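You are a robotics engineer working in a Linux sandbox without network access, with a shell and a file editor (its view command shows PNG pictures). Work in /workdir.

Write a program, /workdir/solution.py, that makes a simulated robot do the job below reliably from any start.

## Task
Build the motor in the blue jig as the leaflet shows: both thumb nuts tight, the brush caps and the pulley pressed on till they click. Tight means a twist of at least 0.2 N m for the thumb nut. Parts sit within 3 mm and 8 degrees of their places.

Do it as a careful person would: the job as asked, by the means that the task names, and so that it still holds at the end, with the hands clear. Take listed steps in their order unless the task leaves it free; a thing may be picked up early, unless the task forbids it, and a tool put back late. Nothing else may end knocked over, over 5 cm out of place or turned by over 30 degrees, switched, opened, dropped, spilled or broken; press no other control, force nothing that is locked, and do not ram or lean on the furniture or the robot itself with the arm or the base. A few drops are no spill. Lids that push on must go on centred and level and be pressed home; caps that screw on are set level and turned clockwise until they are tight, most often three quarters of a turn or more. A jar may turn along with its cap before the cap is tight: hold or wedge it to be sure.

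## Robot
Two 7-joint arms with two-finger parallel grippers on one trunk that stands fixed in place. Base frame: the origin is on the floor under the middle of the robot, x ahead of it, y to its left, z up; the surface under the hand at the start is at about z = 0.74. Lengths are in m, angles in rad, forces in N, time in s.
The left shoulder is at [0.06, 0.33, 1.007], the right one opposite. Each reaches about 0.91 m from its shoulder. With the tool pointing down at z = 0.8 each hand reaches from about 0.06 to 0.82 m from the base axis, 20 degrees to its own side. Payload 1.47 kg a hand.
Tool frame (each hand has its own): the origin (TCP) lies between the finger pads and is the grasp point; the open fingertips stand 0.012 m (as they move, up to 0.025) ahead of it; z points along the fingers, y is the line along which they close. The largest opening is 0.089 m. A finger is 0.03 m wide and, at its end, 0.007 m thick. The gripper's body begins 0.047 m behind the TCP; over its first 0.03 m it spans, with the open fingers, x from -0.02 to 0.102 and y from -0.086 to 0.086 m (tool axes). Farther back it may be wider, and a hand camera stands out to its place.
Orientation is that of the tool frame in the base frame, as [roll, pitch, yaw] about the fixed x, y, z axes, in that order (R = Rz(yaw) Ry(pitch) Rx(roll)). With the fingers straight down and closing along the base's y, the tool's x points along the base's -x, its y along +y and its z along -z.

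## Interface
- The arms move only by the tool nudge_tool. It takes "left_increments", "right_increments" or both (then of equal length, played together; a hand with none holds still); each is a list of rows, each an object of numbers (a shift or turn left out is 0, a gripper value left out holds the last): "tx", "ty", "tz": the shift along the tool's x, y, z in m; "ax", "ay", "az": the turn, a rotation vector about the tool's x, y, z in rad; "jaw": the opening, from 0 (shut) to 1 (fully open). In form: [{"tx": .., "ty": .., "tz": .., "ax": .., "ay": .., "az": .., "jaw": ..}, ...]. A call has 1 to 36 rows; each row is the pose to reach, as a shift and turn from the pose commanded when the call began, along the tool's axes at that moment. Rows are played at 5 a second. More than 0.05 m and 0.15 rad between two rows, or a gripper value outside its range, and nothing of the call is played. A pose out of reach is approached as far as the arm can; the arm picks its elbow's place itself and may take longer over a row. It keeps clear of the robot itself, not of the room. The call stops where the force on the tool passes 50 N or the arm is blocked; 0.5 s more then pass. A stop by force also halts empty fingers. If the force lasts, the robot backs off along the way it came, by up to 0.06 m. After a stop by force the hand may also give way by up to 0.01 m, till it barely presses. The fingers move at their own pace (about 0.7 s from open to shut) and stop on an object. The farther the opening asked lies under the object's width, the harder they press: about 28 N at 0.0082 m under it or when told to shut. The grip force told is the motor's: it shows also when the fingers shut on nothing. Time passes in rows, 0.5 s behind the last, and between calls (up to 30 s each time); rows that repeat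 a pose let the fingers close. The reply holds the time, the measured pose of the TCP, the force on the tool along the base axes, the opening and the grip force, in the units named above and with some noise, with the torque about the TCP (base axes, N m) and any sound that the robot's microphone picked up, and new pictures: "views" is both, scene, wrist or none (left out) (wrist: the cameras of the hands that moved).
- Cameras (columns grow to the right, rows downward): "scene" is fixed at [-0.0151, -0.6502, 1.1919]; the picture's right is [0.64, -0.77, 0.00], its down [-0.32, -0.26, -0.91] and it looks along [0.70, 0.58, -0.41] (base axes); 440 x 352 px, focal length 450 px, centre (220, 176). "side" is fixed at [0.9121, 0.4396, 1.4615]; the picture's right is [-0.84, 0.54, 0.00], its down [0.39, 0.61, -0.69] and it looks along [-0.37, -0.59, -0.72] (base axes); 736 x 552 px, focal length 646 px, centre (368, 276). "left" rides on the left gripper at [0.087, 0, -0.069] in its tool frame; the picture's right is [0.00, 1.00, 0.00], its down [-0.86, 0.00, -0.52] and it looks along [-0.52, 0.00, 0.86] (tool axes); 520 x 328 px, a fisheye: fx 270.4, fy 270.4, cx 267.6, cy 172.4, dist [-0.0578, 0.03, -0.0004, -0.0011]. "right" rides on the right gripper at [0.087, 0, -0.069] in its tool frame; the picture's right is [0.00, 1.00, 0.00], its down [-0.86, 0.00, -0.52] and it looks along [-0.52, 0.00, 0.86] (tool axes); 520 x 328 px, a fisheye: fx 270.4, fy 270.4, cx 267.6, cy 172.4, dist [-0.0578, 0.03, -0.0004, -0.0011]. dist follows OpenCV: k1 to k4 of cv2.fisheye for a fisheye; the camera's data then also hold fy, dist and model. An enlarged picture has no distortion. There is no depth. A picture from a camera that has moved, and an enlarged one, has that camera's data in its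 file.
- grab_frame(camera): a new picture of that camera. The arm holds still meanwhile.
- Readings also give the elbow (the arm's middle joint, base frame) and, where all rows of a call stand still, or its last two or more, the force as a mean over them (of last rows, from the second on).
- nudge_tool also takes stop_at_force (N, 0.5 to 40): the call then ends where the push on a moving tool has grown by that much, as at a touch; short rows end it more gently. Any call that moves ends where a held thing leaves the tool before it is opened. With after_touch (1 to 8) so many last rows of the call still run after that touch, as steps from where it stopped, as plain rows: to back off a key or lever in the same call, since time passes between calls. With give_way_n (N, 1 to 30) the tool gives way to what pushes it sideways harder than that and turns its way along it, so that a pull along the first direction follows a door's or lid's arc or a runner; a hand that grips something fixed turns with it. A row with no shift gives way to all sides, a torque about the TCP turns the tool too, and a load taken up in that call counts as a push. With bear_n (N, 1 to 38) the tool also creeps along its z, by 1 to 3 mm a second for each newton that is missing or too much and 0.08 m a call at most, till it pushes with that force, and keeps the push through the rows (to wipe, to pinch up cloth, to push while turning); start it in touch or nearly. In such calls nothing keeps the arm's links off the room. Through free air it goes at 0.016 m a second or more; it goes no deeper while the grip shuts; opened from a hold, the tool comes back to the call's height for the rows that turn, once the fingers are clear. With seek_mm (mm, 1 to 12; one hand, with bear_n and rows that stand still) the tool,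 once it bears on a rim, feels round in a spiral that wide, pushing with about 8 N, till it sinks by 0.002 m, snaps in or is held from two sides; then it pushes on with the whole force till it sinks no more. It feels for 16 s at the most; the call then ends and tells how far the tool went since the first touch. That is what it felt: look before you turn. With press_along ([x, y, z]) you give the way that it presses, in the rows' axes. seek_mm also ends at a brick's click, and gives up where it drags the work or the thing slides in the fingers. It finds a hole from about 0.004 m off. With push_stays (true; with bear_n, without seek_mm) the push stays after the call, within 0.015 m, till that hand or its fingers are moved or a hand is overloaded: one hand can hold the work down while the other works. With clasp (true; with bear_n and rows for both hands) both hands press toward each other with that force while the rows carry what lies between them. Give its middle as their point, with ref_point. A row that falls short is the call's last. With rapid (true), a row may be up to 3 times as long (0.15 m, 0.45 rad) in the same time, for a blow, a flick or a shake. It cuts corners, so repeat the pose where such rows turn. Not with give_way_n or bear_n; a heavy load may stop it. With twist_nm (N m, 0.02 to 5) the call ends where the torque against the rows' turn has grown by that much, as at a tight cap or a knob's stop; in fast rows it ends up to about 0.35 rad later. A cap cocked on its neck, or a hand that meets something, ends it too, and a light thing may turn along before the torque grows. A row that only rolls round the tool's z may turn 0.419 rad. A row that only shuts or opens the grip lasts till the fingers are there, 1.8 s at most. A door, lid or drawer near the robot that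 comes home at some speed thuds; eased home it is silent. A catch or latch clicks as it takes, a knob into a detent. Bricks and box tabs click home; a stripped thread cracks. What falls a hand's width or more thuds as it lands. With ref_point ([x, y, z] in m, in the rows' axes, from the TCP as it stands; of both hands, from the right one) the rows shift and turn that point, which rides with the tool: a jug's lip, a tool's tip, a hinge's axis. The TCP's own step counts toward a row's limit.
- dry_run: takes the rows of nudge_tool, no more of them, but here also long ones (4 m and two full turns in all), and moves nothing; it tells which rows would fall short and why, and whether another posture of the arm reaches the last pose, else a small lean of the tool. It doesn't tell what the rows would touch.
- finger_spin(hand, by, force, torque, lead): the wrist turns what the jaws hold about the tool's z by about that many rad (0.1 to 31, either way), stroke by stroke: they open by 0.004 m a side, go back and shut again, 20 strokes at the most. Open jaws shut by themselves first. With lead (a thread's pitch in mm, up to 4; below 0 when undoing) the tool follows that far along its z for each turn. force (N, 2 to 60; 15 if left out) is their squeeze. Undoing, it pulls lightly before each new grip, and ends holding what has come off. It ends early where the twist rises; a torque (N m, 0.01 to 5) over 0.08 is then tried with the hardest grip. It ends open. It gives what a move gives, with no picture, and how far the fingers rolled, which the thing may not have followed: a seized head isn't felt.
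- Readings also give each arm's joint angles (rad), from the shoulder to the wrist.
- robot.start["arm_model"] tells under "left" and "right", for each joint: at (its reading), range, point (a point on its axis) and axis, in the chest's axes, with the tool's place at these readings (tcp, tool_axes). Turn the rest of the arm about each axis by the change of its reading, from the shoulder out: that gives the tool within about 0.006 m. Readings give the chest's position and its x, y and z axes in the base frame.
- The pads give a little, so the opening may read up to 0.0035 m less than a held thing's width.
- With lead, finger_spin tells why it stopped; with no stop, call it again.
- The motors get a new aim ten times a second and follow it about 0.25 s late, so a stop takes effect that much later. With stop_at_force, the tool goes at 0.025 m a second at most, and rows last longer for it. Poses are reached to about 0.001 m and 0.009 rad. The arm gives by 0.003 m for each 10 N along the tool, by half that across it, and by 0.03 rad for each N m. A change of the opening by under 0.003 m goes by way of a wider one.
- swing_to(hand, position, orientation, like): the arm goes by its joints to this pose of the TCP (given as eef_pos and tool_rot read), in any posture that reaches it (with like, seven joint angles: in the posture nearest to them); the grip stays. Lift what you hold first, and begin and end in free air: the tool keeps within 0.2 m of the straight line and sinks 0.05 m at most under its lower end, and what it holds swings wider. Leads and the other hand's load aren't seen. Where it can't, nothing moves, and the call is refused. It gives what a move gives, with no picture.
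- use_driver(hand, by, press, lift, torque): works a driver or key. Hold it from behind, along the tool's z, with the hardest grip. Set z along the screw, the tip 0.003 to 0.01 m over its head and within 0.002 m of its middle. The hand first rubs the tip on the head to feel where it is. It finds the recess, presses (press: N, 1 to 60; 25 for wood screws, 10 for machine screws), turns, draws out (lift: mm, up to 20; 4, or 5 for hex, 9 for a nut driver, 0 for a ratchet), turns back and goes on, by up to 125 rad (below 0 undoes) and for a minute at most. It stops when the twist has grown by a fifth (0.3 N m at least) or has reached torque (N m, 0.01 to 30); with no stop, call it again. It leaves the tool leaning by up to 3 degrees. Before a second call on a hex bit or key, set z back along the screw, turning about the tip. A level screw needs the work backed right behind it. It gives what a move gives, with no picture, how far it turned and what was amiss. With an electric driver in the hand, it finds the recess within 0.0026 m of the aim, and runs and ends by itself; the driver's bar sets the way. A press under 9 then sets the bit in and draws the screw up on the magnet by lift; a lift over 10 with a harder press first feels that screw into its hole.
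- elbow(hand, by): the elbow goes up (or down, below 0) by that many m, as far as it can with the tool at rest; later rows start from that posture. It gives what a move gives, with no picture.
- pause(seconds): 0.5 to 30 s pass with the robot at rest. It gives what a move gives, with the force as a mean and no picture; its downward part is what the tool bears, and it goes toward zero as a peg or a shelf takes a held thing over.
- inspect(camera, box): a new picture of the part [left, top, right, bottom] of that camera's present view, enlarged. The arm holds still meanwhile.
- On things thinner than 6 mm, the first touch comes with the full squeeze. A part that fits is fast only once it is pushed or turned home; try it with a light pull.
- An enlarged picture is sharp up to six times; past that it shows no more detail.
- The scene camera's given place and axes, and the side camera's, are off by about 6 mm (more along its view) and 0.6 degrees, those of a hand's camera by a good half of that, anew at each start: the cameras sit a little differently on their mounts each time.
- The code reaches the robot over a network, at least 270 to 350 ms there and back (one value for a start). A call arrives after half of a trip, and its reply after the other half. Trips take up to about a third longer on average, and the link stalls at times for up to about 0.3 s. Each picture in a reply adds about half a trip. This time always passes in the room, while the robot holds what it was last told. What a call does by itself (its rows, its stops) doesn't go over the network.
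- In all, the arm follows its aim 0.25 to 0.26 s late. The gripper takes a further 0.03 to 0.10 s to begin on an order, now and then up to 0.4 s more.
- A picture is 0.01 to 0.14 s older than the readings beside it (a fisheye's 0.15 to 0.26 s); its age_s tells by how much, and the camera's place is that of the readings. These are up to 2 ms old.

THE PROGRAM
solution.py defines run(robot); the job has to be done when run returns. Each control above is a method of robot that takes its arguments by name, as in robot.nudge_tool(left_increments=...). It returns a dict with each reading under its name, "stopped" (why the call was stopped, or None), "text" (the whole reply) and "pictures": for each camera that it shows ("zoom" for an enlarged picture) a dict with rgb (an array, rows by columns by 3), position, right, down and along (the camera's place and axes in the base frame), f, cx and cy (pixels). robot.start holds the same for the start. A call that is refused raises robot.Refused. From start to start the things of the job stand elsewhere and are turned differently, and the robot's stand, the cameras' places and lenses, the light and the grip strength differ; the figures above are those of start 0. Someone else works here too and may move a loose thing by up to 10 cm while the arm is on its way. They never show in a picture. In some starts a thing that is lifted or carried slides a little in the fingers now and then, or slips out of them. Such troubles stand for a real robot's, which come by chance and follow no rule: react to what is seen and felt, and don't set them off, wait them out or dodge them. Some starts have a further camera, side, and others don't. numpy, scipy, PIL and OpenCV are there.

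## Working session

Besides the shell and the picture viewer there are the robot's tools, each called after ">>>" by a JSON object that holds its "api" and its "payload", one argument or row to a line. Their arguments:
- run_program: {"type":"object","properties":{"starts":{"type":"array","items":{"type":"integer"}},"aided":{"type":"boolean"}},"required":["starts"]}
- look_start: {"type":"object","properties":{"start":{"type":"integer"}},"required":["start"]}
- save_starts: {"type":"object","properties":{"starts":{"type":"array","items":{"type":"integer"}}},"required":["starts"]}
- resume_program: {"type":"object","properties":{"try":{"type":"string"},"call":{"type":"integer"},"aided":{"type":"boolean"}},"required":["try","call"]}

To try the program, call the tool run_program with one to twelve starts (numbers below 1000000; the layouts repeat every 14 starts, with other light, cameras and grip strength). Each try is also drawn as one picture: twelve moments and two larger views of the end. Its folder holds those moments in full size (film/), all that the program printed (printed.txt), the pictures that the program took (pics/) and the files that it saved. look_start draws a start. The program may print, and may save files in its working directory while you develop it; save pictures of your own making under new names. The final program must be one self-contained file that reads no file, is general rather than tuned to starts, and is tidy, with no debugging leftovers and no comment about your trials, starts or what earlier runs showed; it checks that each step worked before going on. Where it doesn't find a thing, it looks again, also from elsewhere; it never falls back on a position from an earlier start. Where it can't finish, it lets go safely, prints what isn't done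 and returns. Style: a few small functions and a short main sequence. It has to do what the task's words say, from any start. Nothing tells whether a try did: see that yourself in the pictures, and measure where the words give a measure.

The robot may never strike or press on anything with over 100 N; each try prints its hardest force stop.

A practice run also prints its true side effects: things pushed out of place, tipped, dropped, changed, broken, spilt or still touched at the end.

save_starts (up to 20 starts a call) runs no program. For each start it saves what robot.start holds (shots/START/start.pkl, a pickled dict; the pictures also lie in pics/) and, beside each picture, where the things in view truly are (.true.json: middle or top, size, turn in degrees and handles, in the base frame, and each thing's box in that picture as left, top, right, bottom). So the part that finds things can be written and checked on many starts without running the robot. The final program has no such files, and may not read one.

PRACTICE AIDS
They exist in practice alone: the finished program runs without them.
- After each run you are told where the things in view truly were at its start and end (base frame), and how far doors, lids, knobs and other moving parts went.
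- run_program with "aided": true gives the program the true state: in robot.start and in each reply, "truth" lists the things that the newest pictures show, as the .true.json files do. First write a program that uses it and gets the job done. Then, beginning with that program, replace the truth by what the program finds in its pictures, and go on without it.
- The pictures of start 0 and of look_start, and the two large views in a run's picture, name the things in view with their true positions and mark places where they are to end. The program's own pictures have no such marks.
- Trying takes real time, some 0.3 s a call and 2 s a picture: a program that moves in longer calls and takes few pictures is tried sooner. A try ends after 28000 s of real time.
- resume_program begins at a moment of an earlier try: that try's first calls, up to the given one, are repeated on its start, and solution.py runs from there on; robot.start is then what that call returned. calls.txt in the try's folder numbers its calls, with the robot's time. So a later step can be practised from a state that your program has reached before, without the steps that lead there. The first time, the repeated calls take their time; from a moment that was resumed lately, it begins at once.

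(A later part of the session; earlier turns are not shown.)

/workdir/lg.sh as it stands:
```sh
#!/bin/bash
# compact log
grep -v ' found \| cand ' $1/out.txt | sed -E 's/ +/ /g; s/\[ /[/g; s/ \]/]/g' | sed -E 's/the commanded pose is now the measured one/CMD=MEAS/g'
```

```bash
cd /workdir; bash lg.sh runs/012_start14 | cut -c1-210 | grep -v Gimbal | head -330
```

```text
[0 c0 v1] jig [(np.float64(0.5129138775105876), array([564., -144., 747.]))]
[58 c30 v15] jig [563.98 -144.9 740.07 0. 0. 90.07]
[123 c71 v35] missing ['studded end bell', 'top end bell', 'field ring', 'stud sleeve', 'oil ring', 'thumb nut', 'bronze bush', 'brush cartridge', 'brush cap', 'thrust collar', 'thick washer', 'pulley', 'armatu
[123 c71 v35] STEP studded end bell right 2.11 grip [46. 112.68 0. 90.] from [620. 4. 740. 0. 0. -74.] to [564. -145. 750. 0. 0. -90.] real 166
[156 c75 v36] sight 0.88 [0.4 0.86 0. 0. 0. -0.36]
[160 c76 v36] at [0.32 1.38 -0.84 0.21 -0.11 -0.18]
[161 c78 v37] held 5.6 0.89 [-0.06 -0.12 -0.95 -0.12 0.25 -0.08]
[167 c81 v38] load 0.86 [0.58 0.56 -0. 0. -0. -0.51] slid 0.9 [0.46 -0.06 -0.99 -0.24 -0.14 -0.52]
[175 c83 v38] down -0.58 [-0.67 0.89] [0.2 -0.4 0.6]
[180 c86 v39] motor 0.79 [1.36 -0.05 -0.25]
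[180 c86 v39] sits 0.8 [0.04 -0.02 0.03] z 0.79 0.58
[180 c86 v39] STEP bronze bush right 1.05 grip [0. 36.26 0. 0.] from [482. 66. 740. 0. 0. 45.] to [564. -144. 758. 0. 0. 60.] real 218
[185 c88 v40] sight 0.98 [1.18 -0.93 0. 0. 0. 0.]
[187 c89 v40] at [0.14 -0.41 -0.17 0.21 0. -0.09]
[189 c91 v41] held 21.3 0.99 [-0.29 -0.31 -0.47 -0.12 -0.02 -0.07]
[195 c94 v42] load 0.97 [-0.07 -0.02 -0. 0. 0. 0.] slid 0.98 [-0.54 0.08 -0.31 0.31 0.58 0.]
[201 c96 v42] down -0.2 [0.31 0.09] [-0.7 0.3 3.7]
[207 c99 v43] motor 0.86 [1.12 0.61 0.62]
[207 c99 v43] sits 0.85 [0.03 -0.53 -0.] z 0.88 -4.38
[207 c99 v43] STEP oil ring right 2.48 grip [0. 26.02 0. 0.] from [416. 170. 740. 0. 0. 60.] to [563. -144. 760. 0. 0. 46.] real 249
[213 c101 v44] sight 0.91 [1.43 -0.86 0. 0. 0. -0.]
[215 c102 v44] at [-1.11 -0.26 0.7 0.02 -0.11 -0.22]
[216 c104 v45] held 34.8 0.97 [1. -0.32 0.4 0.01 -0.13 -0.2]
[223 c107 v46] load 0.94 [-0.03 0.01 0. -0. 0. -0.] slid 0.96 [0.36 0.01 0.51 0.08 0.29 0.]
[230 c109 v46] > nudge_tool ["stopped in row 11 (right hand): the force on the tool changed by as much as was asked; the commanded pose now lies on the row's line, as far along as the tool got"] STOPPED:stopped
[230 c109 v46] down 6.8 [2.2 -0.88] [-0.4 0. 1.2]
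[235 c112 v47] motor 0.83 [1.45 -0.12 0.83]
[235 c112 v47] sits 0.36 [0.12 -0.42 -0.] z 0.54 1.37
[240 c114 v48] motor 0.86 [0.79 -0.17 -0.69]
[240 c114 v48] sits 0.44 [0.71 -0.07 0.] z 0.62 1.62
[240 c114 v48] STEP field ring left 3.81 grip [-7. 41.2 0. 0.] from [664. 172. 740. 0. 0. -15.] to [564. -144. 762. 0. 0. -76.] real 289
[254 c118 v49] sight 0.81 [0.87 0.58 0. 0. 0. -0.]
[258 c119 v49] at [-0.32 0.14 0.37 0.09 0. 0.13]
[260 c121 v50] held 57.7 0.79 [0.32 0.03 0.07 -0.02 0.01 0.07]
[266 c124 v51] load 0.75 [-0.04 -0.12 0. 0. 0. -0.] slid 0.73 [0.56 -0.09 0.36 -0.05 -0.26 0.]
[273 c126 v51] > nudge_tool ["stopped in row 11 (left hand): the force on the tool changed by as much as was asked; the commanded pose now lies on the row's line, as far along as the tool got"] STOPPED:stopped 
[273 c126 v51] down 0.0 [0.88 0.43] [-0.6 0.2 -2.2]
[286 c130 v52] motor 0.63 [0.73 -0.17 -0.69]
[286 c130 v52] sits 0.75 [0.5 -0.77 -0.] z 0.76 0.35
[286 c130 v52] STEP armature left 8.5 grip [-2.4 86.28 -40. 0.] from [876. 114. 740. 0. 0. -15.] to [564. -144. 760. 0. 0. -1.] real 339
[295 c133 v53] sight 0.94 [0.1 0.25 0. 0. 0. -0.]
[300 c134 v53] at [-0.97 -0.16 -0.61 -0.21 -0.01 0.01]
[301 c136 v54] held 20.0 0.87 [1.75 0.09 0.57 0.26 -0.18 0.15]
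[308 c139 v55] load 0.74 [0.08 -0.02 -0. -0. 0. 0.] slid 0.86 [-0.13 0.44 -1.32 0.27 0.01 -0.]
[316 c141 v55] down -1.32 [0.82 -0.35] [-0.6 0.8 0.5]
[325 c143 v55] cramped [2.1 0.09 -2.6 2.02 0.05 1.21 0.89]
[339 c148 v56] motor 0.81 [0.71 -0.72 -0.31]
[339 c148 v56] sits 0.76 [-0.54 -0.09 0.] z 0.84 -2.96
[339 c148 v56] STEP thrust collar right 1.81 grip [0. 26.7 0. 0.] from [464. -168. 740. 0. 0. -30.] to [565. -144. 832. 0. 0. -15.] real 395
[343 c150 v57] sight 0.95 [1.06 0.15 0. 0. 0. 0.]
[346 c151 v57] at [-1.57 -0.92 -0.53 -0.09 0. 0.02]
[347 c153 v58] held 18.0 0.94 [1.38 -0.29 -0.62 0.15 -0.09 0.]
[353 c156 v59] load 0.97 [-0.05 -0. -0. 0. 0. -0.] slid 0.98 [-0.45 0.03 -0.39 0.07 0.23 -0.]
[353 c157 v60] guide shaft 0.9 [0.97 -1.04]
[362 c159 v60] down 0.1 [1.35 -0.09] [-1.6 -0.2 6.2]
[367 c162 v61] motor 0.75 [0.7 -1.08 -0.23]
[367 c162 v61] sits 0.77 [-0.01 -0.03 0.] z 0.75 0.54
[367 c162 v61] STEP stud sleeve right 5.86 grip [4.61 83.57 -20. 0.] from [698. -11. 746. 0. 0. 30.] to [565. -190. 760. 0. 0. 45.] real 431
[373 c164 v62] sight 0.87 [1.29 -0.21 0. 0. 0. 0.]
[376 c165 v62] at [-0.61 -0.67 -0.81 0.19 -0.23 0.03]
[377 c167 v63] held 12.7 0.83 [1. -0.57 -0.86 -0.11 -0.2 -0.08]
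[384 c170 v64] load 0.88 [-0. 0.06 0. 0. 0. 0.] slid 0.88 [-0.44 0.01 -0.01 -0.1 0.35 0.]
[384 c171 v65] guide stud 0.9 [0.1 0.55]
[394 c173 v65] > nudge_tool ["stopped in row 32 (right hand): the force on the tool changed by as much as was asked; the commanded pose now lies on the row's line, as far along as the tool got"] STOPPED:stopped
[394 c173 v65] down 0.0 [-0.56 -1.34] [-0.1 0.4 0.4]
[400 c176 v66] motor 0.73 [0.88 -0.65 -0.24]
[400 c176 v66] sits 0.81 [-0.24 0.45 0.] z 0.79 0.45
[400 c176 v66] STEP stud sleeve left 6.13 grip [-2.68 82.17 -10. 0.] from [698. 47. 746. 0. 0. -30.] to [565. -98. 760. 0. 0. -135.] real 478
[411 c179 v67] sight 0.96 [0.92 0.22 0. 0. 0. 0.]
[414 c180 v67] at [-0.71 0.15 0.13 -0.04 0.03 0.08]
[415 c182 v68] held 13.0 0.88 [0.8 0.23 0.05 0.05 -0.09 0.05]
[424 c185 v69] load 0.91 [-0.1 -0.11 -0. 0. 0. 0.] slid 0.91 [0.19 0.09 0.13 0.24 -0.13 0.]
[424 c186 v70] guide stud 0.89 [-0.34 -1.02]
[429 c188 v70] > nudge_tool ["stopped in row 8 (left hand): the force on the tool changed by as much as was asked; the commanded pose now lies on the row's line, as far along as the tool got"] STOPPED:stopped i
[429 c188 v70] down 108.3 [0.2 -0.78] [0. -0.2 0.4]
[438 c189 v70] > nudge_tool ['the left tool went since the first touch: [-0.001, 0.0007, -0.08]'] 
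[438 c189 v70] seek 28.2 [0.1 -0.3 0.2]
[441 c190 v70] down -0.0 [0.5 0.4] [0.3 1.1 2.]
[453 c194 v71] motor 0.74 [0.9 -0.26 0.54]
[453 c194 v71] sits 0.93 [0.24 -0.88 -0.] z 0.88 3.09
[453 c194 v71] STEP top end bell right 0.93 grip [0. 45.2 0. 0.] from [576. -288. 740. 0. 0. -77.] to [564. -144. 808. 0. 0. 91.] real 537
[460 c196 v72] sight 0.7 [0.79 0.12 0. 0. 0. 0.05]
[463 c197 v72] at [-0.39 0.66 -0.53 0.21 0. 0.21]
[465 c199 v73] held 57.7 0.68 [0.7 -0.3 -1.03 0.01 0.07 0.09]
[475 c202 v74] load 0.68 [0.01 -0.05 0. 0. 0. -0.03] slid 0.66 [0.33 -0.17 0.08 -0.22 -0.41 0.18]
[481 c204 v74] > nudge_tool ["stopped in row 8 (right hand): the force on the tool changed by as much as was asked; the commanded pose now lies on the row's line, as far along as the tool got"] STOPPED:stopped 
[481 c204 v74] down 32.2 [0.41 0.27] [-1. 0.2 0.3]
[485 c205 v74] > nudge_tool ['the right tool went since the first touch: [0.0027, 0.0013, -0.0136]', 'stopped in row 3 (right hand): it sank and bears again, or is held from two sides; CMD=MEAS'] STOPPED:stoppe
[485 c205 v74] seek 18.7 [0.3 -0.6 0.7]
[487 c206 v74] > nudge_tool ["stopped in row 4 (right hand): the force on the tool changed by as much as was asked; the commanded pose now lies on the row's line, as far along as the tool got"] STOPPED:stopped 
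[487 c206 v74] down 17.3 [0.9 -0.1] [1. -1.3 -1.4]
[490 c207 v74] > nudge_tool ['the right tool went since the first touch: [0.0005, 0.0003, -0.0069]', 'stopped in row 3 (right hand): it sank and bears again, or is held from two sides; CMD=MEAS'] STOPPED:stoppe
[490 c207 v74] seek 5.5 [-0.8 -0.5 0.]
[492 c208 v74] > nudge_tool ["stopped in row 4 (right hand): the force on the tool changed by as much as was asked; the commanded pose now lies on the row's line, as far along as the tool got"] STOPPED:stopped 
[492 c208 v74] down 6.0 [0.8 -0.8] [-0.2 0.1 0.6]
[495 c210 v75] load 0.4 [0.03 0.09 0. 0. -0. 1.37] slid 0.49 [-0.7 0.69 -0.67 1.24 -0.04 -0.39]
[500 c212 v75] > nudge_tool ["stopped in row 7 (right hand): the force on the tool changed by as much as was asked; the commanded pose now lies on the row's line, as far along as the tool got"] STOPPED:stopped 
[500 c212 v75] down 31.4 [0.23 0.39] [0.5 -0.5 0.7]
[507 c213 v75] > nudge_tool ['the right tool went since the first touch: [0.0043, 0.001, -0.0262]', 'stopped in row 3 (right hand): it sank and bears again, or is held from two sides; CMD=MEAS'] STOPPED:stopped
[507 c213 v75] seek 5.2 [0.4 0.2 1.1]
[509 c214 v75] > nudge_tool ["stopped in row 4 (right hand): the force on the tool changed by as much as was asked; the commanded pose now lies on the row's line, as far along as the tool got"] STOPPED:stopped 
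[509 c214 v75] down 5.3 [0.5 -0.4] [-0.1 -0.2 0.3]
[526 c215 v75] > nudge_tool ['the right tool went since the first touch: [-0.001, -0.0006, -0.001]'] 
[526 c215 v75] seek 4.3 [2.1 -2.1 8.2]
[529 c216 v75] cramped [0.66 0.26 -0.34 1.81 0.1 1.09 -1.28]
[536 c220 v76] load 0.37 [-0.95 -0.24 -0. -0. -0. 0.78] slid 0.49 [-2.14 0.39 0.96 1.03 1.74 0.64]
[541 c222 v76] > nudge_tool ["stopped in row 8 (right hand): the force on the tool changed by as much as was asked; the commanded pose now lies on the row's line, as far along as the tool got"] STOPPED:stopped 
[541 c222 v76] down 30.95 [1.35 0.53] [0. 0.5 1.]
[548 c223 v76] > nudge_tool ['the right tool went since the first touch: [0.0025, 0.0007, -0.0129]', 'stopped in row 3 (right hand): it sank and bears again, or is held from two sides; CMD=MEAS'] STOPPED:stoppe
[548 c223 v76] seek 18.05 [1.2 1.1 0.5]
[549 c224 v76] > nudge_tool ["stopped in row 3 (right hand): the force on the tool changed by as much as was asked; the commanded pose now lies on the row's line, as far along as the tool got"] STOPPED:stopped 
[549 c224 v76] down 18.75 [0. -1.5] [1.5 -0.4 -0.1]
[564 c225 v76] > nudge_tool ['the right tool went since the first touch: [0.0029, -0.0011, -0.0127]', 'stopped in row 3 (right hand): it sank and bears again, or is held from two sides; CMD=MEAS'] STOPPED:stopp
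[564 c225 v76] seek 6.05 [0.7 -1. 0.7]
[565 c226 v76] > nudge_tool ["stopped in row 4 (right hand): the force on the tool changed by as much as was asked; the commanded pose now lies on the row's line, as far along as the tool got"] STOPPED:stopped 
[565 c226 v76] down 6.25 [-0.2 0.6] [0.6 -0.8 0.]
[565 c226 v76] TROUBLE the top end bell does not go in
[569 c228 v77] load 0.5 [0.8 0.07 0. 0. 0. -0.48] slid 0.54 [0.16 0.02 -0.36 -0.07 0.37 -0.35]
[575 c230 v77] > nudge_tool ["stopped in row 5 (right hand): the force on the tool changed by as much as was asked; the commanded pose now lies on the row's line, as far along as the tool got"] STOPPED:stopped 
[575 c230 v77] down 0.09 [0.87 0.41] [0.8 0.5 0.8]
[592 c239 v81] missing []
[595 c241 v82] motor 0.76 [0.01 0.59 -0.71]
[595 c241 v82] STEP top end bell right 0.68 grip [0. 45.2 0. 0.] from [376. -13. 740. 0. 0. 60.] to [563. -145. 808. 0. 0. 89.] real 823
[601 c243 v83] sight 0.7 [0.63 -0.52 0. 0. 0. 5.6]
[604 c244 v83] at [1.18 1.59 0.17 -0.09 0. 0.11]
[606 c246 v84] held 58.0 0.69 [-0.94 -0.3 -0.03 0.11 -0.09 0.]
[612 c249 v85] load 0.68 [0.08 -0.01 -0. 0. -0. 0.01] slid 0.69 [0.16 -0.03 0.05 -0.02 -0.09 0.02]
[621 c251 v85] > nudge_tool ["stopped in row 21 (right hand): the force on the tool changed by as much as was asked; the commanded pose now lies on the row's line, as far along as the tool got"] STOPPED:stopped
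[621 c251 v85] down 0.3 [-0.1 1.06] [0.1 0.2 -0.5]
[625 c254 v86] motor 0.73 [0.44 0.63 -0.71]
[625 c254 v86] sits 0.73 [0.07 0.1 0.18] z 0.75 0.64
[625 c254 v86] STEP oil ring left 7.15 grip [6.03 28.26 -10. 0.] from [750. 117. 740. 0. 0. -15.] to [563. -144. 847. 0. 0. -46.] real 868
[635 c257 v87] sight 0.97 [1.37 0.48 0. 0. 0. -0.]
[637 c258 v87] at [0.09 0.99 -1.17 -0.18 -0.09 0.18]
[639 c260 v88] held 34.8 0.94 [0.51 0.04 -1.46 -0.07 0.09 0.09]
[646 c263 v89] load 0.96 [-0.11 -0.08 -0. -0. 0. -0.] slid 0.97 [0.3 -0.11 0.56 -0.84 0.17 0.]
[652 c265 v89] down 0.1 [0.85 -0.04] [-1.7 0.6 3.8]
[661 c267 v89] cramped [-0.18 -0.11 -0.29 2.04 -0.04 1.2 0.09]
[672 c272 v90] motor 0.71 [0.49 0.32 -0.7]
[672 c272 v90] sits 0.69 [0.51 -0.61 0.] z 0.69 1.08
[672 c272 v90] STEP bronze bush right 2.44 grip [0. 36.26 0. 0.] from [520. 153. 740. 0. 0. 45.] to [564. -144. 847. 0. 0. 44.] real 918
[677 c274 v91] sight 0.99 [0.9 -0.45 0. 0. 0. 0.]
[680 c275 v91] at [-1.01 0.75 1.53 -0.09 0.11 -0.09]
[681 c277 v92] held 21.6 0.99 [1.12 -0.26 1.03 0.16 0.03 -0.03]
[688 c280 v93] load 0.97 [-0.01 0. -0. 0. 0. 0.] slid 0.99 [-0.69 0.07 -0.5 0.17 0.65 0.]
[688 c281 v94] guide shaft 0.96 [1.15 0.29]
[696 c283 v94] > nudge_tool ["stopped in row 21 (right hand): the force on the tool changed by as much as was asked; the commanded pose now lies on the row's line, as far along as the tool got"] STOPPED:stopped
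[696 c283 v94] down -0.0 [0.08 -0.85] [0. 1. 0.]
[700 c286 v95] motor 0.74 [-0.17 0.28 -0.95]
[700 c286 v95] sits 0.71 [0.25 -0.42 -0.] z 0.66 3.05
[700 c286 v95] STEP thick washer right 1.99 grip [0. 26.7 0. 0.] from [488. -72. 740. 0. 0. 135.] to [563. -191. 847. 0. 0. 14.] real 963
[707 c288 v96] sight 0.94 [0.75 -0.78 0. 0. 0. 0.]
[709 c289 v96] at [-0.95 -0.53 -0.03 -0.09 0.11 0.13]
[711 c291 v97] held 18.1 0.97 [0.95 -0.29 -0.23 0.16 0.06 0.12]
[720 c294 v98] load 0.95 [0.02 0.01 -0. -0. 0. -0.] slid 0.96 [-0.77 0.07 -0.79 0.09 0.29 -0.]
[720 c295 v99] guide stud 0.99 [1.42 -0.19]
[728 c297 v99] > nudge_tool ["stopped in row 18 (right hand): the force on the tool changed by as much as was asked; the commanded pose now lies on the row's line, as far along as the tool got"] STOPPED:stopped
[728 c297 v99] down 0.3 [0.45 0.06] [0.7 0.6 0.1]
[732 c300 v100] motor 0.71 [-0.23 0.55 -0.87]
[732 c300 v100] sits 0.85 [-0.24 -1.13 0.] z 0.86 -0.44
[732 c300 v100] STEP thick washer right 2.13 grip [0. 26.7 0. 0.] from [583. -420. 740. 0. 0. -15.] to [564. -99. 847. 0. 0. 29.] real 1003
[737 c302 v101] sight 0.98 [1.45 0.33 0. 0. 0. -0.]
[740 c303 v101] at [-0.58 -0.72 0.27 -0.02 0. -0.22]
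[741 c305 v102] held 17.3 0.93 [0.5 -0.28 0.17 0.12 -0.06 -0.15]
[748 c307 v102] cramped [0.93 0.29 -0.56 1.86 0.17 1.04 -0.21]
[756 c311 v103] load 0.97 [-0. 0.01 -0. -0. 0. 0.] slid 0.97 [-0.33 0.04 -0.28 0.07 0.37 -0.]
[756 c312 v104] guide stud 0.99 [0.9 0.12]
[763 c314 v104] down -0.3 [0.49 0.06] [-1.6 -0.9 2.4]
[768 c317 v105] motor 0.71 [-0.35 0.37 -1.08]
[768 c317 v105] sits 0.94 [-0.06 -1.06 -0.] z 0.93 -0.08
[768 c317 v105] STEP thumb nut right 1.72 grip [0. 30.85 0. 0.] from [657. -152. 740. 0. 0. 15.] to [563. -191. 855. 0. 0. 14.] real 1053
[772 c319 v106] sight 0.83 [1.22 -0.22 0. 0. 0. 0.]
[774 c320 v106] at [-0.18 0.14 0.32 0.21 -0.11 -0.07]
[776 c322 v107] held 25.1 0.87 [0.49 -0.24 0.52 0.12 -0.04 -0.06]
[782 c325 v108] load 0.78 [0.18 0.05 0. 0. 0. -0.] slid 0.83 [-2.37 0.01 -1.99 -0.43 1.89 -0.01]
[782 c326 v109] guide stud 0.94 [1.29 -0.07]
[788 c328 v109] down 5.9 [0.91 0.02] [-2.9 -1.8 4.3]
[793 c331 v110] motor 0.73 [-0.45 -0.19 -0.68]
[793 c331 v110] sits 0.77 [0.2 -1.14 0.] z 0.76 0.11
[802 c334 v110] stroke 5.6 25.1 [-0.1 -0.03 0.07] [0.1 -0.1 -4.5] [-0.82 0.96 -0.52]
[811 c336 v110] stroke 11.22 25.1 [-0.03 0.02 -0.02] [-0.2 -3.3 0.6] [-0.72 -0.14 -0.02]
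[819 c338 v110] stroke 16.83 25.6 [-0.06 0.06 0.01] [-0.9 -1.8 -0.6] [-0.92 0.26 -0.22]
[827 c340 v110] stroke 22.45 25.2 [-0.01 0.02 -0.04] [-2.2 -1.3 0.1] [-0.02 0.16 -0.02]
[835 c342 v110] stroke 28.06 25.6 [-0.02 0.01 0.02] [-1.2 -2. 0.7] [-1.32 -0.24 -0.12]
[843 c344 v110] stroke 33.69 25.4 [-0.06 0.08 0.05] [-1.6 -1.7 -0.2] [-0.42 0.76 -0.22]
[852 c346 v110] > nudge_tool ['stopped in row 15 (right hand): the torque grew by the amount asked; CMD=MEAS'] STOPPED:stopped in row 15 (right hand): the torque grew by the amount asked; CMD=MEAS
[852 c346 v110] stroke 39.18 25.2 [0.04 -0.03 -0.08] [1.5 1.1 0.1] [-0.82 0.96 -0.02]
[857 c348 v110] > nudge_tool ['stopped in row 7 (right hand): the torque grew by the amount asked; CMD=MEAS'] STOPPED:stopped in row 7 (right hand): the torque grew by the amount asked; CMD=MEAS
[857 c348 v110] tighten 0.2 0.42 25.2 [-0.03 -0.02 -0.05] [-0.5 -0.6 0.4]
[864 c350 v110] tighten 0.24 1.1 25.3 [-0.06 0. 0.2] [0.2 0.7 -0.9]
[866 c351 v110] STEP thumb nut right 2.25 grip [0. 30.85 0. 0.] from [714. -386. 740. 0. 0. -30.] to [565. -99. 855. 0. 0. 29.] real 1299
[872 c353 v111] sight 0.78 [0.87 0. 0. 0. 0. 0.]
[875 c354 v111] at [1.25 -0.39 -1.38 -0.09 -0.06 0.19]
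[877 c356 v112] held 25.6 0.92 [-1.22 -0.21 -1.18 0.13 -0.13 -0.29]
[883 c359 v113] load 0.78 [-0.05 -0.01 0. 0. 0. -0.] slid 0.83 [-1.6 -0.15 -1.11 -0.59 1.46 -0.02]
[883 c360 v114] guide stud 0.93 [1.07 0.51]
[890 c362 v114] > nudge_tool ["stopped in row 11 (right hand): the force on the tool changed by as much as was asked; the commanded pose now lies on the row's line, as far along as the tool got"] STOPPED:stoppe
[890 c362 v114] down 6.0 [-0.15 0.22] [-1.1 -0.1 0.3]
[894 c365 v115] motor 0.71 [-0.71 -0.67 -1.72]
[894 c365 v115] sits 0.67 [0.75 0.31 -0.] z 0.68 0.2
[897 c366 v115] cramped [0.63 0.39 -0.24 1.78 0.11 0.98 -0.28]
[912 c371 v115] stroke 5.64 25.1 [-0.04 -0.01 0.01] [-1.6 0.8 0.8] [0.41 0.37 0.18]
[920 c373 v115] stroke 11.28 25.5 [0. 0.05 0.01] [-0.8 1.8 0.2] [1.31 0.17 0.68]
[928 c375 v115] stroke 16.91 25.1 [0.07 -0.08 -0.02] [0.2 2.4 -0.3] [0.51 -0.43 0.28]
[936 c377 v115] stroke 22.55 25.7 [0.03 0.01 0.04] [-1.9 0.8 2.6] [0.61 -0.03 0.48]
[944 c379 v115] stroke 28.19 25.5 [-0.01 0. 0.] [-2.9 0.3 0.1] [1.51 0.27 0.18]
[954 c381 v115] stroke 33.82 25.9 [0.03 -0.08 -0.05] [0.5 0.9 -1.9] [1.11 0.27 -1.22]
[962 c383 v115] > nudge_tool ['stopped in row 7 (right hand): the torque grew by the amount asked; CMD=MEAS'] STOPPED:stopped in row 7 (right hand): the torque grew by the amount asked; CMD=MEAS
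[962 c383 v115] stroke 36.08 25.9 [-0.02 -0.05 -0.06] [-1.5 -1. 0.1] [-0.49 -1.33 0.58]
[969 c385 v115] > nudge_tool ['stopped in row 10 (right hand): the torque grew by the amount asked; CMD=MEAS'] STOPPED:stopped in row 10 (right hand): the torque grew by the amount asked; CMD=MEAS
[969 c385 v115] tighten 0.2 0.82 25.4 [0.05 -0.04 -0.11] [-2.2 0.4 0.1]
[976 c387 v115] tighten 0.24 1.15 25.5 [-0.03 0. 0.18] [-1.9 -2.2 1.3]
[977 c388 v115] STEP brush cartridge right 8.75 grip [-0.63 41.08 -30. 0.] from [501. -191. 740. 0. 0. 14.] to [605. -147. 820. 0. 0. -2.] real 1644
[982 c390 v116] sight 0.99 [1.11 -0.34 0. 0. 0. 1.17]
[985 c391 v116] at [1.09 0.25 -0.58 -0.09 0.08 0.09]
[986 c393 v117] held 12.0 0.97 [-0.68 -0.62 -1.24 0.05 0.01 -0.1]
[992 c396 v118] load 0.98 [0.01 -0.01 -0. -0. -0. -0.39] slid 0.99 [-0.11 -0.18 -0.38 -0.55 0. -0.04]
[992 c397 v119] guide brush box 0.8 [0.32 -1.07]
[999 c399 v119] down -0.1 [-0.59 -0.73] [0.2 -1.5 5.3]
[1005 c402 v120] motor 0.74 [-2.01 -0.4 -1.74]
[1005 c402 v120] sits 0.82 [-0.01 0.49 0.16] z 0.63 -5.46
[1005 c402 v120] STEP brush cartridge right 5.7 grip [-0. 41.14 -30. 90.] from [758. -276. 740. 0. 0. -78.] to [452. -65. 740. 0. 0. -60.] real 1694
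[1011 c404 v121] sight 0.95 [-0.1 0.51 0. 0. 0. -1.76]
[1014 c405 v121] at [-1.54 0.28 0.52 0.15 -0.09 -0.1]
[1015 c407 v122] held 16.1 0.91 [-0.23 1.38 0.92 0.17 -0.02 -0.25]
[1022 c410 v123] load 0.99 [0.88 0.06 -0. 0. -0. 0.24] slid 0.89 [0.51 -0.16 -0.25 -0.45 -1.22 0.5]
[1029 c412 v123] > nudge_tool ["stopped in row 4 (right hand): the force on the tool changed by as much as was asked; the commanded pose now lies on the row's line, as far along as the tool got"] STOPPED:stoppe
[1029 c412 v123] down -0.43 [0.91 1.15] [-0.3 -0.5 0.7]
[1031 c413 v123] STEP brush cartridge right 2.43 grip [-10. 36.92 0. 0.] from [452. -65. 740. 0. 0. 120.] to [524. -146. 820. 0. 0. -2.] real 1728
[1038 c415 v124] sight 0.91 [1.16 -1.74 0. 0. 0. -0.94]
[1041 c416 v124] at [-0.73 0.41 -0.9 0.32 0.06 0.06]
[1042 c418 v125] held 11.8 0.97 [0.12 -0.11 -0.83 -0.1 -0.44 -2.07]
[1051 c421 v126] load 0.94 [0. -0.54 -0. -0. -0. 3.16] slid 0.97 [-0.59 -0.3 -0.3 -0.05 1.06 2.23]
[1051 c422 v127] guide brush box 0.58 [-0.04 0.36]
[1058 c424 v127] > nudge_tool ["stopped in row 12 (right hand): the force on the tool changed by as much as was asked; the commanded pose now lies on the row's line, as far along as the tool got"] STOPPED:stopp
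[1058 c424 v127] down -0.0 [0.22 -0.28] [-0.7 -0.2 0.6]
[1062 c427 v128] motor 0.78 [-1.94 -0.71 -1.64]
[1062 c427 v128] sits 0.8 [-0.36 -0.45 0.11] z 0.82 1.16
[1062 c427 v128] STEP brush cap right 4.55 grip [7. 27. 0. 0.] from [403. -350. 740. 0. 0. -47.] to [605. -148. 830. 0. 0. -2.] real 1781
[1067 c429 v129] sight 0.92 [0.88 -0.06 0. 0. 0. 0.03]
[1070 c430 v129] at [-0.79 -0.48 -1.73 -0.09 0. 0.28]
[1071 c432 v130] held 19.2 0.97 [0.59 -0.22 -1.73 0.21 -0.03 0.16]
[1078 c435 v131] load 0.89 [-0.13 -0. -0. 0. -0. -0.15] slid 0.9 [-0.16 -0.03 0.03 -0.11 2.54 -0.07]
[1078 c436 v132] guide cartridge 0.99 [0.05 -0.13]
[1083 c438 v132] down 8.1 [1.11 -0.87] [-0.7 -1. 4.9]
[1085 c439 v132] curve 7.97 [-0.2 0.2 5.8] False
[1086 c440 v132] curve 7.77 [-2.2 0.8 8.1] False
[1087 c441 v132] curve 7.57 [-1.1 0.4 9.8] False
[1088 c442 v132] > nudge_tool ['heard: snap'] 
[1088 c442 v132] curve -0.33 [0.8 2.5 0.8] True
[1090 c443 v132] curve -0.43 [0.3 1.3 3.8] True
[1091 c444 v132] curve -0.43 [-1.2 1.7 4.9] True
[1092 c445 v132] curve -0.53 [-2.6 1.2 8.6] True
[1093 c446 v132] curve -0.33 [-2.1 0.3 10.9] True
[1095 c447 v132] curve -0.53 [-3.3 -0.1 13.5] True
[1101 c451 v133] motor 0.74 [-1.73 -0.77 -1.21]
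[1101 c451 v133] sits 0.91 [-0.38 0.49 0.06] z 0.81 1.19
[1101 c451 v133] STEP brush cap right 4.74 grip [7. 27. 0. 0.] from [391. -140. 740. 0. 0. 83.] to [524. -146. 830. 0. 0. 179.] real 1896
[1107 c453 v134] sight 0.87 [1.05 -0.49 0. 0. 0. -0.27]
[1110 c454 v134] at [0.17 0.51 0.87 0.09 0.11 0.05]
[1111 c456 v135] held 18.7 0.98 [-0.34 -0.1 0.78 -0.06 0.08 -0.4]
[1119 c459 v136] load 0.97 [0.17 -0.17 -0. -0. 0. -0.64] slid 0.96 [0.34 0.04 0.35 1.17 1.69 -0.83]
[1119 c460 v137] guide cartridge 0.99 [-1.46 0.95]
[1125 c462 v137] > nudge_tool ["stopped in row 7 (right hand): the force on the tool changed by as much as was asked; the commanded pose now lies on the row's line, as far along as the tool got"] STOPPED:stoppe
[1125 c462 v137] down 8.8 [0.24 1.11] [-1. -1. 0.4]
[1129 c463 v137] > nudge_tool ['the right tool went since the first touch: [-0.001, -0.0018, -0.0086]', 'heard: snap', 'stopped in row 3 (right hand): it sank and bears again, or is held from two sides; CMD=MEA
[1129 c463 v137] seek -0.1 [0.1 0.3 0.3]
[1130 c464 v137] down -0.1 [0. 0.] [-0.4 -1. 3.4]
[1131 c465 v137] curve -0.08 [-1.6 -1. 4.] True
[1132 c466 v137] curve -0.08 [-3.9 -0.9 7.4] True
[1134 c467 v137] curve -0.08 [-5. -2.8 10.7] True
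[1135 c468 v137] curve -0.18 [-5.6 -3.2 13.1] True
[1141 c472 v138] motor 0.62 [-1.44 0.33 -0.48]
[1141 c472 v138] sits 0.94 [0.74 -0.59 0.57] z 0.9 1.07
[1141 c472 v138] STEP pulley right 0.8 grip [0. 26.61 0. 0.] from [347. -186. 740. 0. 0. 30.] to [564. -146. 866. 0. 0. 15.] real 1995
[1149 c474 v139] sight 0.92 [1.5 -0.06 0. 0. 0. 0.]
[1151 c475 v139] at [-1. 0.98 1.19 0.03 -0.29 -0.02]
[1153 c477 v140] held 24.1 0.98 [1.02 -0.31 1.09 -0.14 0.14 -0.]
[1159 c480 v141] load 0.96 [-0.04 -0.02 -0. -0. 0. -0.] slid 0.97 [0.03 0.01 0.17 0.2 0.32 0.]
[1159 c481 v142] guide shaft 0.98 [1.18 0.37]
[1164 c483 v142] down 6.5 [0.41 0.52] [-0.2 -0.7 -0.4]
[1165 c484 v142] curve 5.3 [1.1 -1.2 0.9] False
[1167 c485 v142] curve 4.0 [0.6 -3.5 0.6] False
[1168 c486 v142] curve 3.0 [0.1 -2.6 2.2] False
[1169 c487 v142] curve 2.9 [0.9 -1.7 2.3] False
[1170 c488 v142] > nudge_tool ['heard: snap'] 
[1170 c488 v142] curve 1.9 [1.2 -3.7 5.2] True
[1172 c489 v142] curve 1.9 [-1.6 -3.7 8.8] True
[1173 c490 v142] curve 1.9 [-1.9 -4.1 11.] True
[1174 c491 v142] curve 1.8 [-2.3 -2.9 12.2] True
[1175 c492 v142] curve -1.1 [-1.7 -5. 11.8] True
[1177 c493 v142] curve -1.1 [-0.9 -5. 12.3] True
[1183 c497 v143] motor 0.71 [-1.45 -0.73 -1.15]
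[1183 c497 v143] sits 0.62 [0.31 0.56 -0.] z 0.81 2.71
[1187 c498 v143] real 2080.1
```

```bash
cd /workdir; cat > lg.sh <<'E'
#!/bin/bash
# compact log
grep -v ' found \| cand ' $1/out.txt | sed -E 's/ +/ /g; s/\[ /[/g; s/ \]/]/g' | sed -E 's/the commanded pose is now the measured one//g; s/STOPPED:.*//; s/> nudge_tool //; s/ \((left|right) hand\)//; s/the force on the tool changed by as much as was asked.*/F/; s/the torque grew by the amount asked.*/T/; s/the (left|right) tool went since the first touch/went/; s/it sank and bears again, or is held from two sides/sank/; s/stopped in row/row/'
E
for s in 15 17 26; do echo == $s; bash lg.sh runs/012_start$s | grep -E 'tighten|stroke 3[4-9]|stroke 4|NO CLICK|TROUBLE|seek' | cut -c1-150; done; for s in 15 17 26; do echo == $s;  bash lg.sh runs/012_start$s | tail -16 | cut -c1-100; done; ls runs/012_start14 | head -40
```

```text
== 15
[255 c111 v48] TROUBLE the bronze bush is not where it was
[778 c322 v113] stroke 39.11 25.3 [-0.03 -0.03 -0.11] [-2.8 0.3 0.] [0.51 -0.39 -1.91]
[782 c324 v113] tighten 0.2 0.22 25.1 [0. -0.04 0.] [-0.8 -0.3 -0.8]
[790 c326 v113] tighten 0.24 1.14 25.3 [0.01 -0.01 0.1] [-1.5 -0.1 -0.3]
[888 c356 v118] stroke 36.2 25.8 [0.01 0. -0.03] [-0.2 0.5 0.6] [-0.22 0.32 0.79]
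[895 c358 v118] tighten 0.2 0.66 25.3 [-0.01 -0.01 -0.06] [-0.3 0.2 -0.2]
[899 c360 v118] tighten 0.24 0.21 25.8 [0.04 0.01 -0.05] [0.2 -0.5 -0.3]
[906 c362 v118] tighten 0.28 1.12 25.8 [-0.02 0.01 0.16] [-0.8 0.1 0.3]
== 17
[269 c120 v47] TROUBLE the oil ring is not where it was
[427 c183 v67] seek 0.31 [-0.2 0.5 -2.]
[604 c256 v90] seek -0.1 [-0.8 0.5 0.2]
[793 c332 v111] stroke 38.29 25.4 [-0.01 0.04 0.04] [-0.1 -1.1 0.2] [-0.07 0.66 0.15]
[799 c334 v111] stroke 39.48 25.6 [0.03 -0.02 -0.08] [1.3 0.4 0.] [0.13 0.46 0.35]
[802 c336 v111] tighten 0.2 0.18 25.5 [-0.02 0.04 -0.03] [1. 1.3 -0.3]
[807 c338 v111] tighten 0.24 0.39 25.9 [-0.02 0. -0.08] [0.4 0.6 1.]
[814 c340 v111] tighten 0.28 1.11 25.7 [0.05 -0.1 0.15] [1.9 -0.9 0.4]
[905 c370 v116] stroke 35.75 25.8 [-0.06 0.05 -0.08] [-0.4 0.4 -0.3] [-1.17 0.16 -1.45]
[912 c372 v116] tighten 0.2 1.01 25.5 [0.01 0.07 -0.05] [-0.6 -0.7 0.7]
[916 c374 v116] tighten 0.24 0.27 25.8 [0.01 -0.01 -0.13] [-0.4 0. 0.3]
[924 c376 v116] tighten 0.28 1.12 25.7 [0.05 -0.03 0.2] [1.7 0.5 0.]
[988 c404 v125] seek -0.2 [0. -0.2 0.7]
== 26
[209 c98 v42] seek -0.9 [-0.9 1. 1.]
[380 c170 v64] seek 28.5 [1.4 0.2 -0.4]
[669 c289 v98] stroke 38.71 25.5 [0. 0.04 0.05] [-1. -0.4 -1.3] [-0.3 0.32 -0.99]
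[675 c291 v98] stroke 39.51 25.6 [-0.05 0. -0.06] [2.1 0.2 -1.1] [0.2 0.12 -0.89]
[680 c293 v98] tighten 0.2 0.34 25.7 [-0.02 -0.01 -0.03] [0. 0.1 -0.6]
[687 c295 v98] tighten 0.24 1.11 25.6 [0. 0.09 0.17] [-2.3 -1. -0.1]
[778 c325 v103] stroke 36.29 25.4 [0.01 0.01 -0.08] [0. -0.9 -0.6] [0.55 0.08 0.51]
[787 c327 v103] tighten 0.2 1.12 26.0 [-0.05 -0.03 0.15] [-0.1 -3.1 1.]
== 15
[1078 c449 v141] load 0.98 [-0.06 -0.03 -0. -0. 0. 0.] slid 0.98 [0.1 0. 0.23 0.19 0.23 0.]
[1078 c450 v142] guide shaft 0.96 [0.02 0.11]
[1084 c452 v142] down 6.2 [0.29 -0.15] [0.9 -0.3 -0.8]
[1085 c453 v142] curve 4.2 [-0.6 0.2 -0.7] False
[1086 c454 v142] curve 3.2 [-0.1 0.5 -0.7] False
[1088 c455 v142] curve 2.9 [-0.4 0.1 1.9] False
[1089 c456 v142] ['heard: snap'] 
[1089 c456 v142] curve 1.8 [-0.4 0.8 4.2] True
[1090 c457 v142] curve 1.8 [-1.2 0.2 6.1] True
[1092 c458 v142] curve 1.8 [-1.4 2.5 7.8] True
[1093 c459 v142] curve 1.8 [-0.9 0.7 8.8] True
[1094 c460 v142] curve 1.8 [-3. 2.5 11.1] True
[1095 c461 v142] curve 1.8 [-1.8 2.6 12.9] True
[1101 c465 v143] motor 0.75 [-0.54 -1.66 -0.67]
[1101 c465 v143] sits 0.7 [0.15 0.7 -0.] z 0.87 2.75
[1107 c466 v143] real 1767.17
== 17
[1102 c467 v140] guide shaft 0.99 [-0.21 0.43]
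[1108 c469 v140] down 6.5 [0.28 0.96] [0.4 -0.5 -0.1]
[1109 c470 v140] curve 4.9 [1.1 0.5 -0.4] False
[1110 c471 v140] curve 3.8 [0.1 -0.3 0.] False
[1111 c472 v140] curve 3.1 [0.4 0.2 1.6] False
[1113 c473 v140] ['heard: snap'] 
[1113 c473 v140] curve 2.0 [-1.4 0.5 3.4] True
[1114 c474 v140] curve 2.0 [-0.9 -0.6 5.] True
[1115 c475 v140] curve 2.0 [-1.8 -0.5 7.1] True
[1116 c476 v140] curve 2.0 [-2.9 -0.9 9.3] True
[1118 c477 v140] curve 2.0 [-2.2 0.3 11.2] True
[1119 c478 v140] curve 2.0 [-3.7 1.9 13.6] True
[1120 c479 v140] curve 2.0 [-4.8 1.2 15.8] True
[1126 c483 v141] motor 0.78 [0.02 -1.21 0.15]
[1126 c483 v141] sits 0.79 [0.91 0.31 -0.] z 0.89 2.42
[1132 c484 v141] real 1962.18
== 26
[1023 c437 v132] load 0.98 [0.01 0.01 -0. -0. 0. 0.] slid 0.98 [-0.01 -0.01 0.01 -0.09 0.13 -0.]
[1023 c438 v133] guide shaft 1.0 [0.55 -0.39]
[1028 c440 v133] down 6.2 [-0.06 0.03] [-0.5 -0.5 0.5]
[1029 c441 v133] curve 3.8 [-0.8 -0.3 -0.6] False
[1031 c442 v133] curve 3.1 [0. 0.4 -0.1] False
[1032 c443 v133] curve 2.9 [0.3 1. 3.6] False
[1033 c444 v133] ['heard: snap'] 
[1033 c444 v133] curve 1.9 [-0.1 0.4 2.7] True
[1034 c445 v133] curve 1.9 [-1.6 0.9 6.2] True
[1035 c446 v133] curve 1.9 [-2. 0.6 7.4] True
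[1037 c447 v133] curve 1.9 [-1.4 1.6 9.3] True
[1038 c448 v133] curve 2.1 [-2.2 -0.9 11.3] True
[1039 c449 v133] curve 2.1 [-2. 0.7 13.7] True
[1045 c453 v134] motor 0.75 [-0.4 -1.29 0.06]
[1045 c453 v134] sits 0.73 [0.74 0.22 0.] z 0.89 2.16
[1051 c454 v134] real 1742.33
calls.txt
film
film.png
out.txt
pics
printed.txt
solution.py
state114.pkl
state130.pkl
state148.pkl
state162.pkl
state176.pkl
state194.pkl
state254.pkl
state272.pkl
state286.pkl
state300.pkl
state317.pkl
state351.pkl
state388.pkl
state402.pkl
state427.pkl
state451.pkl
state472.pkl
state71.pkl
state86.pkl
state99.pkl
views.pkl
```

```bash
cd /workdir; cat runs/012_start14/printed.txt | grep -v -i gimbal | tail; grep -l finger_spin runs/*/calls.txt
```

```text
Looking again, as the top end bell does not go in.
The motor is built.
runs/010_start13/calls.txt
```

```bash
cd /workdir; grep -n -B3 -A6 finger_spin runs/010_start13/out.txt | cut -c1-420 | head -70; grep finger_spin runs/010_start13/calls.txt | cut -c1-250; grep -n -A22 'def screw_tight\|def tighten' src_old/*.py | cut -c1-170 | head -50
```

```text
240-[609 c346 v119]   over [  1.52  -0.13 -17.21   0.01   0.05   0.  ] [-0.5 -0.8 -0.8]
241-[612 c347 v119]    > nudge_tool ["stopped in row 9 (right hand): the force on the tool changed by as much as was asked; the commanded pose now lies on the row's line, as far along as the tool got"] STOPPED:stopped in row 9 (right hand): the force on the tool changed by as much as was asked; the commanded pose now lies on the row's line, as far along as the tool got
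242-[612 c347 v119]   down [-0.23 -0.13 -5.9  -0.12  0.05  0.12] [-0.25  3.43 -0.2 ]
243:[673 c348 v119]    > finger_spin ['fingers rolled: 19.024', 'strokes: 7'] 
244-[673 c348 v119]   spin [  -1.33    0.61   -3.29   -0.15    0.72 -169.5 ] [-1.   0.2  0.4]
245:[733 c349 v119]    > finger_spin ['fingers rolled: 15.708', 'strokes: 6'] 
246-[733 c349 v119]   spin [  -1.99    0.79   -0.99   -0.36    0.48 -176.72] [ 0.  -1.  -0.2]
247:[779 c350 v119]    > finger_spin ['fingers rolled: 5.986', 'strokes: 5', 'stopped: it turns too hard, or the strokes slip, at about 0.26 N m'] STOPPED:it turns too hard, or the strokes slip, at about 0.26 N m
248-[779 c350 v119]   spin [-1.8   0.67 -0.59  0.4   0.44 -1.72] [0.1 0.  0.6]
249:[808 c351 v119]    > finger_spin ['fingers rolled: 3.822', 'strokes: 4', 'stopped: it turns too hard, or the strokes slip, at about 0.22 N m'] STOPPED:it turns too hard, or the strokes slip, at about 0.22 N m
250-[808 c351 v119]   spin [-1.41  0.2  -0.39  0.31 -0.07 56.33] [ 0.2 -0.5 -1. ]
251:[859 c352 v119]    > finger_spin ['fingers rolled: 5.568', 'strokes: 7', 'stopped: it turns too hard, or the strokes slip, at about 0.27 N m'] STOPPED:it turns too hard, or the strokes slip, at about 0.27 N m
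252-[859 c352 v119]   spin [-1.89  0.62  0.01  0.49 -0.26 34.1 ] [-0.4 -0.2 -0.2]
253-[860 c353 v119]   open [-1.84  0.53  0.01  0.49 -0.26 34.1 ] [-0.1 -0.8  0.1]
254-[862 c355 v120]   sits 0.78 [ 46.11  -0.29 105.     0.     0.   120.  ] z 0.5 -0.56
255-[862 c355 v120] STEP thumb nut left 3.84 grip [ -7.     0.    30.85 180.     0.     0.  ] from [682.46   7.14 739.89   0.     0.   -30.  ] to [564.1   52.41 854.89   0.     0.   -29.85]
256-[872 c359 v121]   sight thumb nut 0.73 [0.69 0.03 0.  ]
257-[875 c361 v122]   sight thumb nut 0.82 [0.78 0.11 0.  ]
--
263-[889 c371 v125]   over [ -0.32  -0.15 -18.4   -0.02   0.09   0.1 ] [ 1.2 -0.7 -1.4]
264-[892 c372 v125]    > nudge_tool ["stopped in row 9 (left hand): the force on the tool changed by as much as was asked; the commanded pose now lies on the row's line, as far along as the tool got"] STOPPED:stopped in row 9 (left hand): the force on the tool changed by as much as was asked; the commanded pose now lies on the row's line, as far along as the tool got
265-[892 c372 v125]   down [ 0.22  0.41 -5.8   0.5  -0.02 -0.3 ] [-0.29  0.5  -0.5 ]
266:[953 c373 v125]    > finger_spin ['fingers rolled: 19.024', 'strokes: 7'] 
267-[953 c373 v125]   spin [   5.06    0.62   -3.29   -1.04    1.04 -169.33] [ 0.  -0.4 -0.1]
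268:[1013 c374 v125]    > finger_spin ['fingers rolled: 15.708', 'strokes: 6'] 
269-[1013 c374 v125]   spin [   6.26    0.5    -1.38   -1.14    0.25 -169.1 ] [-0.2  0.  -0.1]
270:[1079 c375 v125]    > finger_spin ['fingers rolled: 15.708', 'strokes: 6'] 
271-[1079 c375 v125]   spin [   7.47    0.39   -1.88   -1.55   -0.04 -170.13] [ 1.  -0.2 -0.5]
272:[1138 c376 v125]    > finger_spin ['fingers rolled: 6.528', 'strokes: 7', 'stopped: it turns too hard, or the strokes slip, at about 0.22 N m'] STOPPED:it turns too hard, or the strokes slip, at about 0.22 N m
273-[1138 c376 v125]   spin [ 7.26  0.62 -2.28 -0.1   0.47 42.79] [-0.3 -0.2  0.4]
274:[1189 c377 v125]    > finger_spin ['fingers rolled: 5.655', 'strokes: 7', 'stopped: it turns too hard, or the strokes slip, at about 0.23 N m'] STOPPED:it turns too hard, or the strokes slip, at about 0.23 N m
275-[1189 c377 v125]   spin [ 8.05  1.21 -3.08 -0.77  0.67 18.73] [ 0.1 -0.2  0.1]
276-[1190 c378 v125]   open [ 8.05  1.21 -3.08 -0.77  0.67 18.73] [ 0.3 -0.4  0.5]
277-[1192 c380 v126]   sits 0.78 [-43.05   1.46 105.     0.     0.    60.  ] z 0.56 -4.27
278-[1192 c380 v126] STEP brush cartridge right 3.85 grip [  7.     0.    37.92 180.     0.     0.  ] from [ 451.1  -270.24  739.89    0.      0.    -11.51] to [604.73   6.52 817.89   0.     0.     0.15]
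279-[1199 c384 v127]   sight brush cartridge 0.8 [0.61 0.79 1.16]
280-[1202 c386 v128]   sight brush cartridge 0.84 [ 0.25 -0.34  0.79]
348 673.8 s finger_spin
349 733.5 s finger_spin
350 779.0 s finger_spin
351 808.0 s finger_spin
352 859.3 s finger_spin
373 953.8 s finger_spin
374 1013.3 s finger_spin
375 1079.2 s finger_spin
376 1138.9 s finger_spin
377 1189.0 s finger_spin
```

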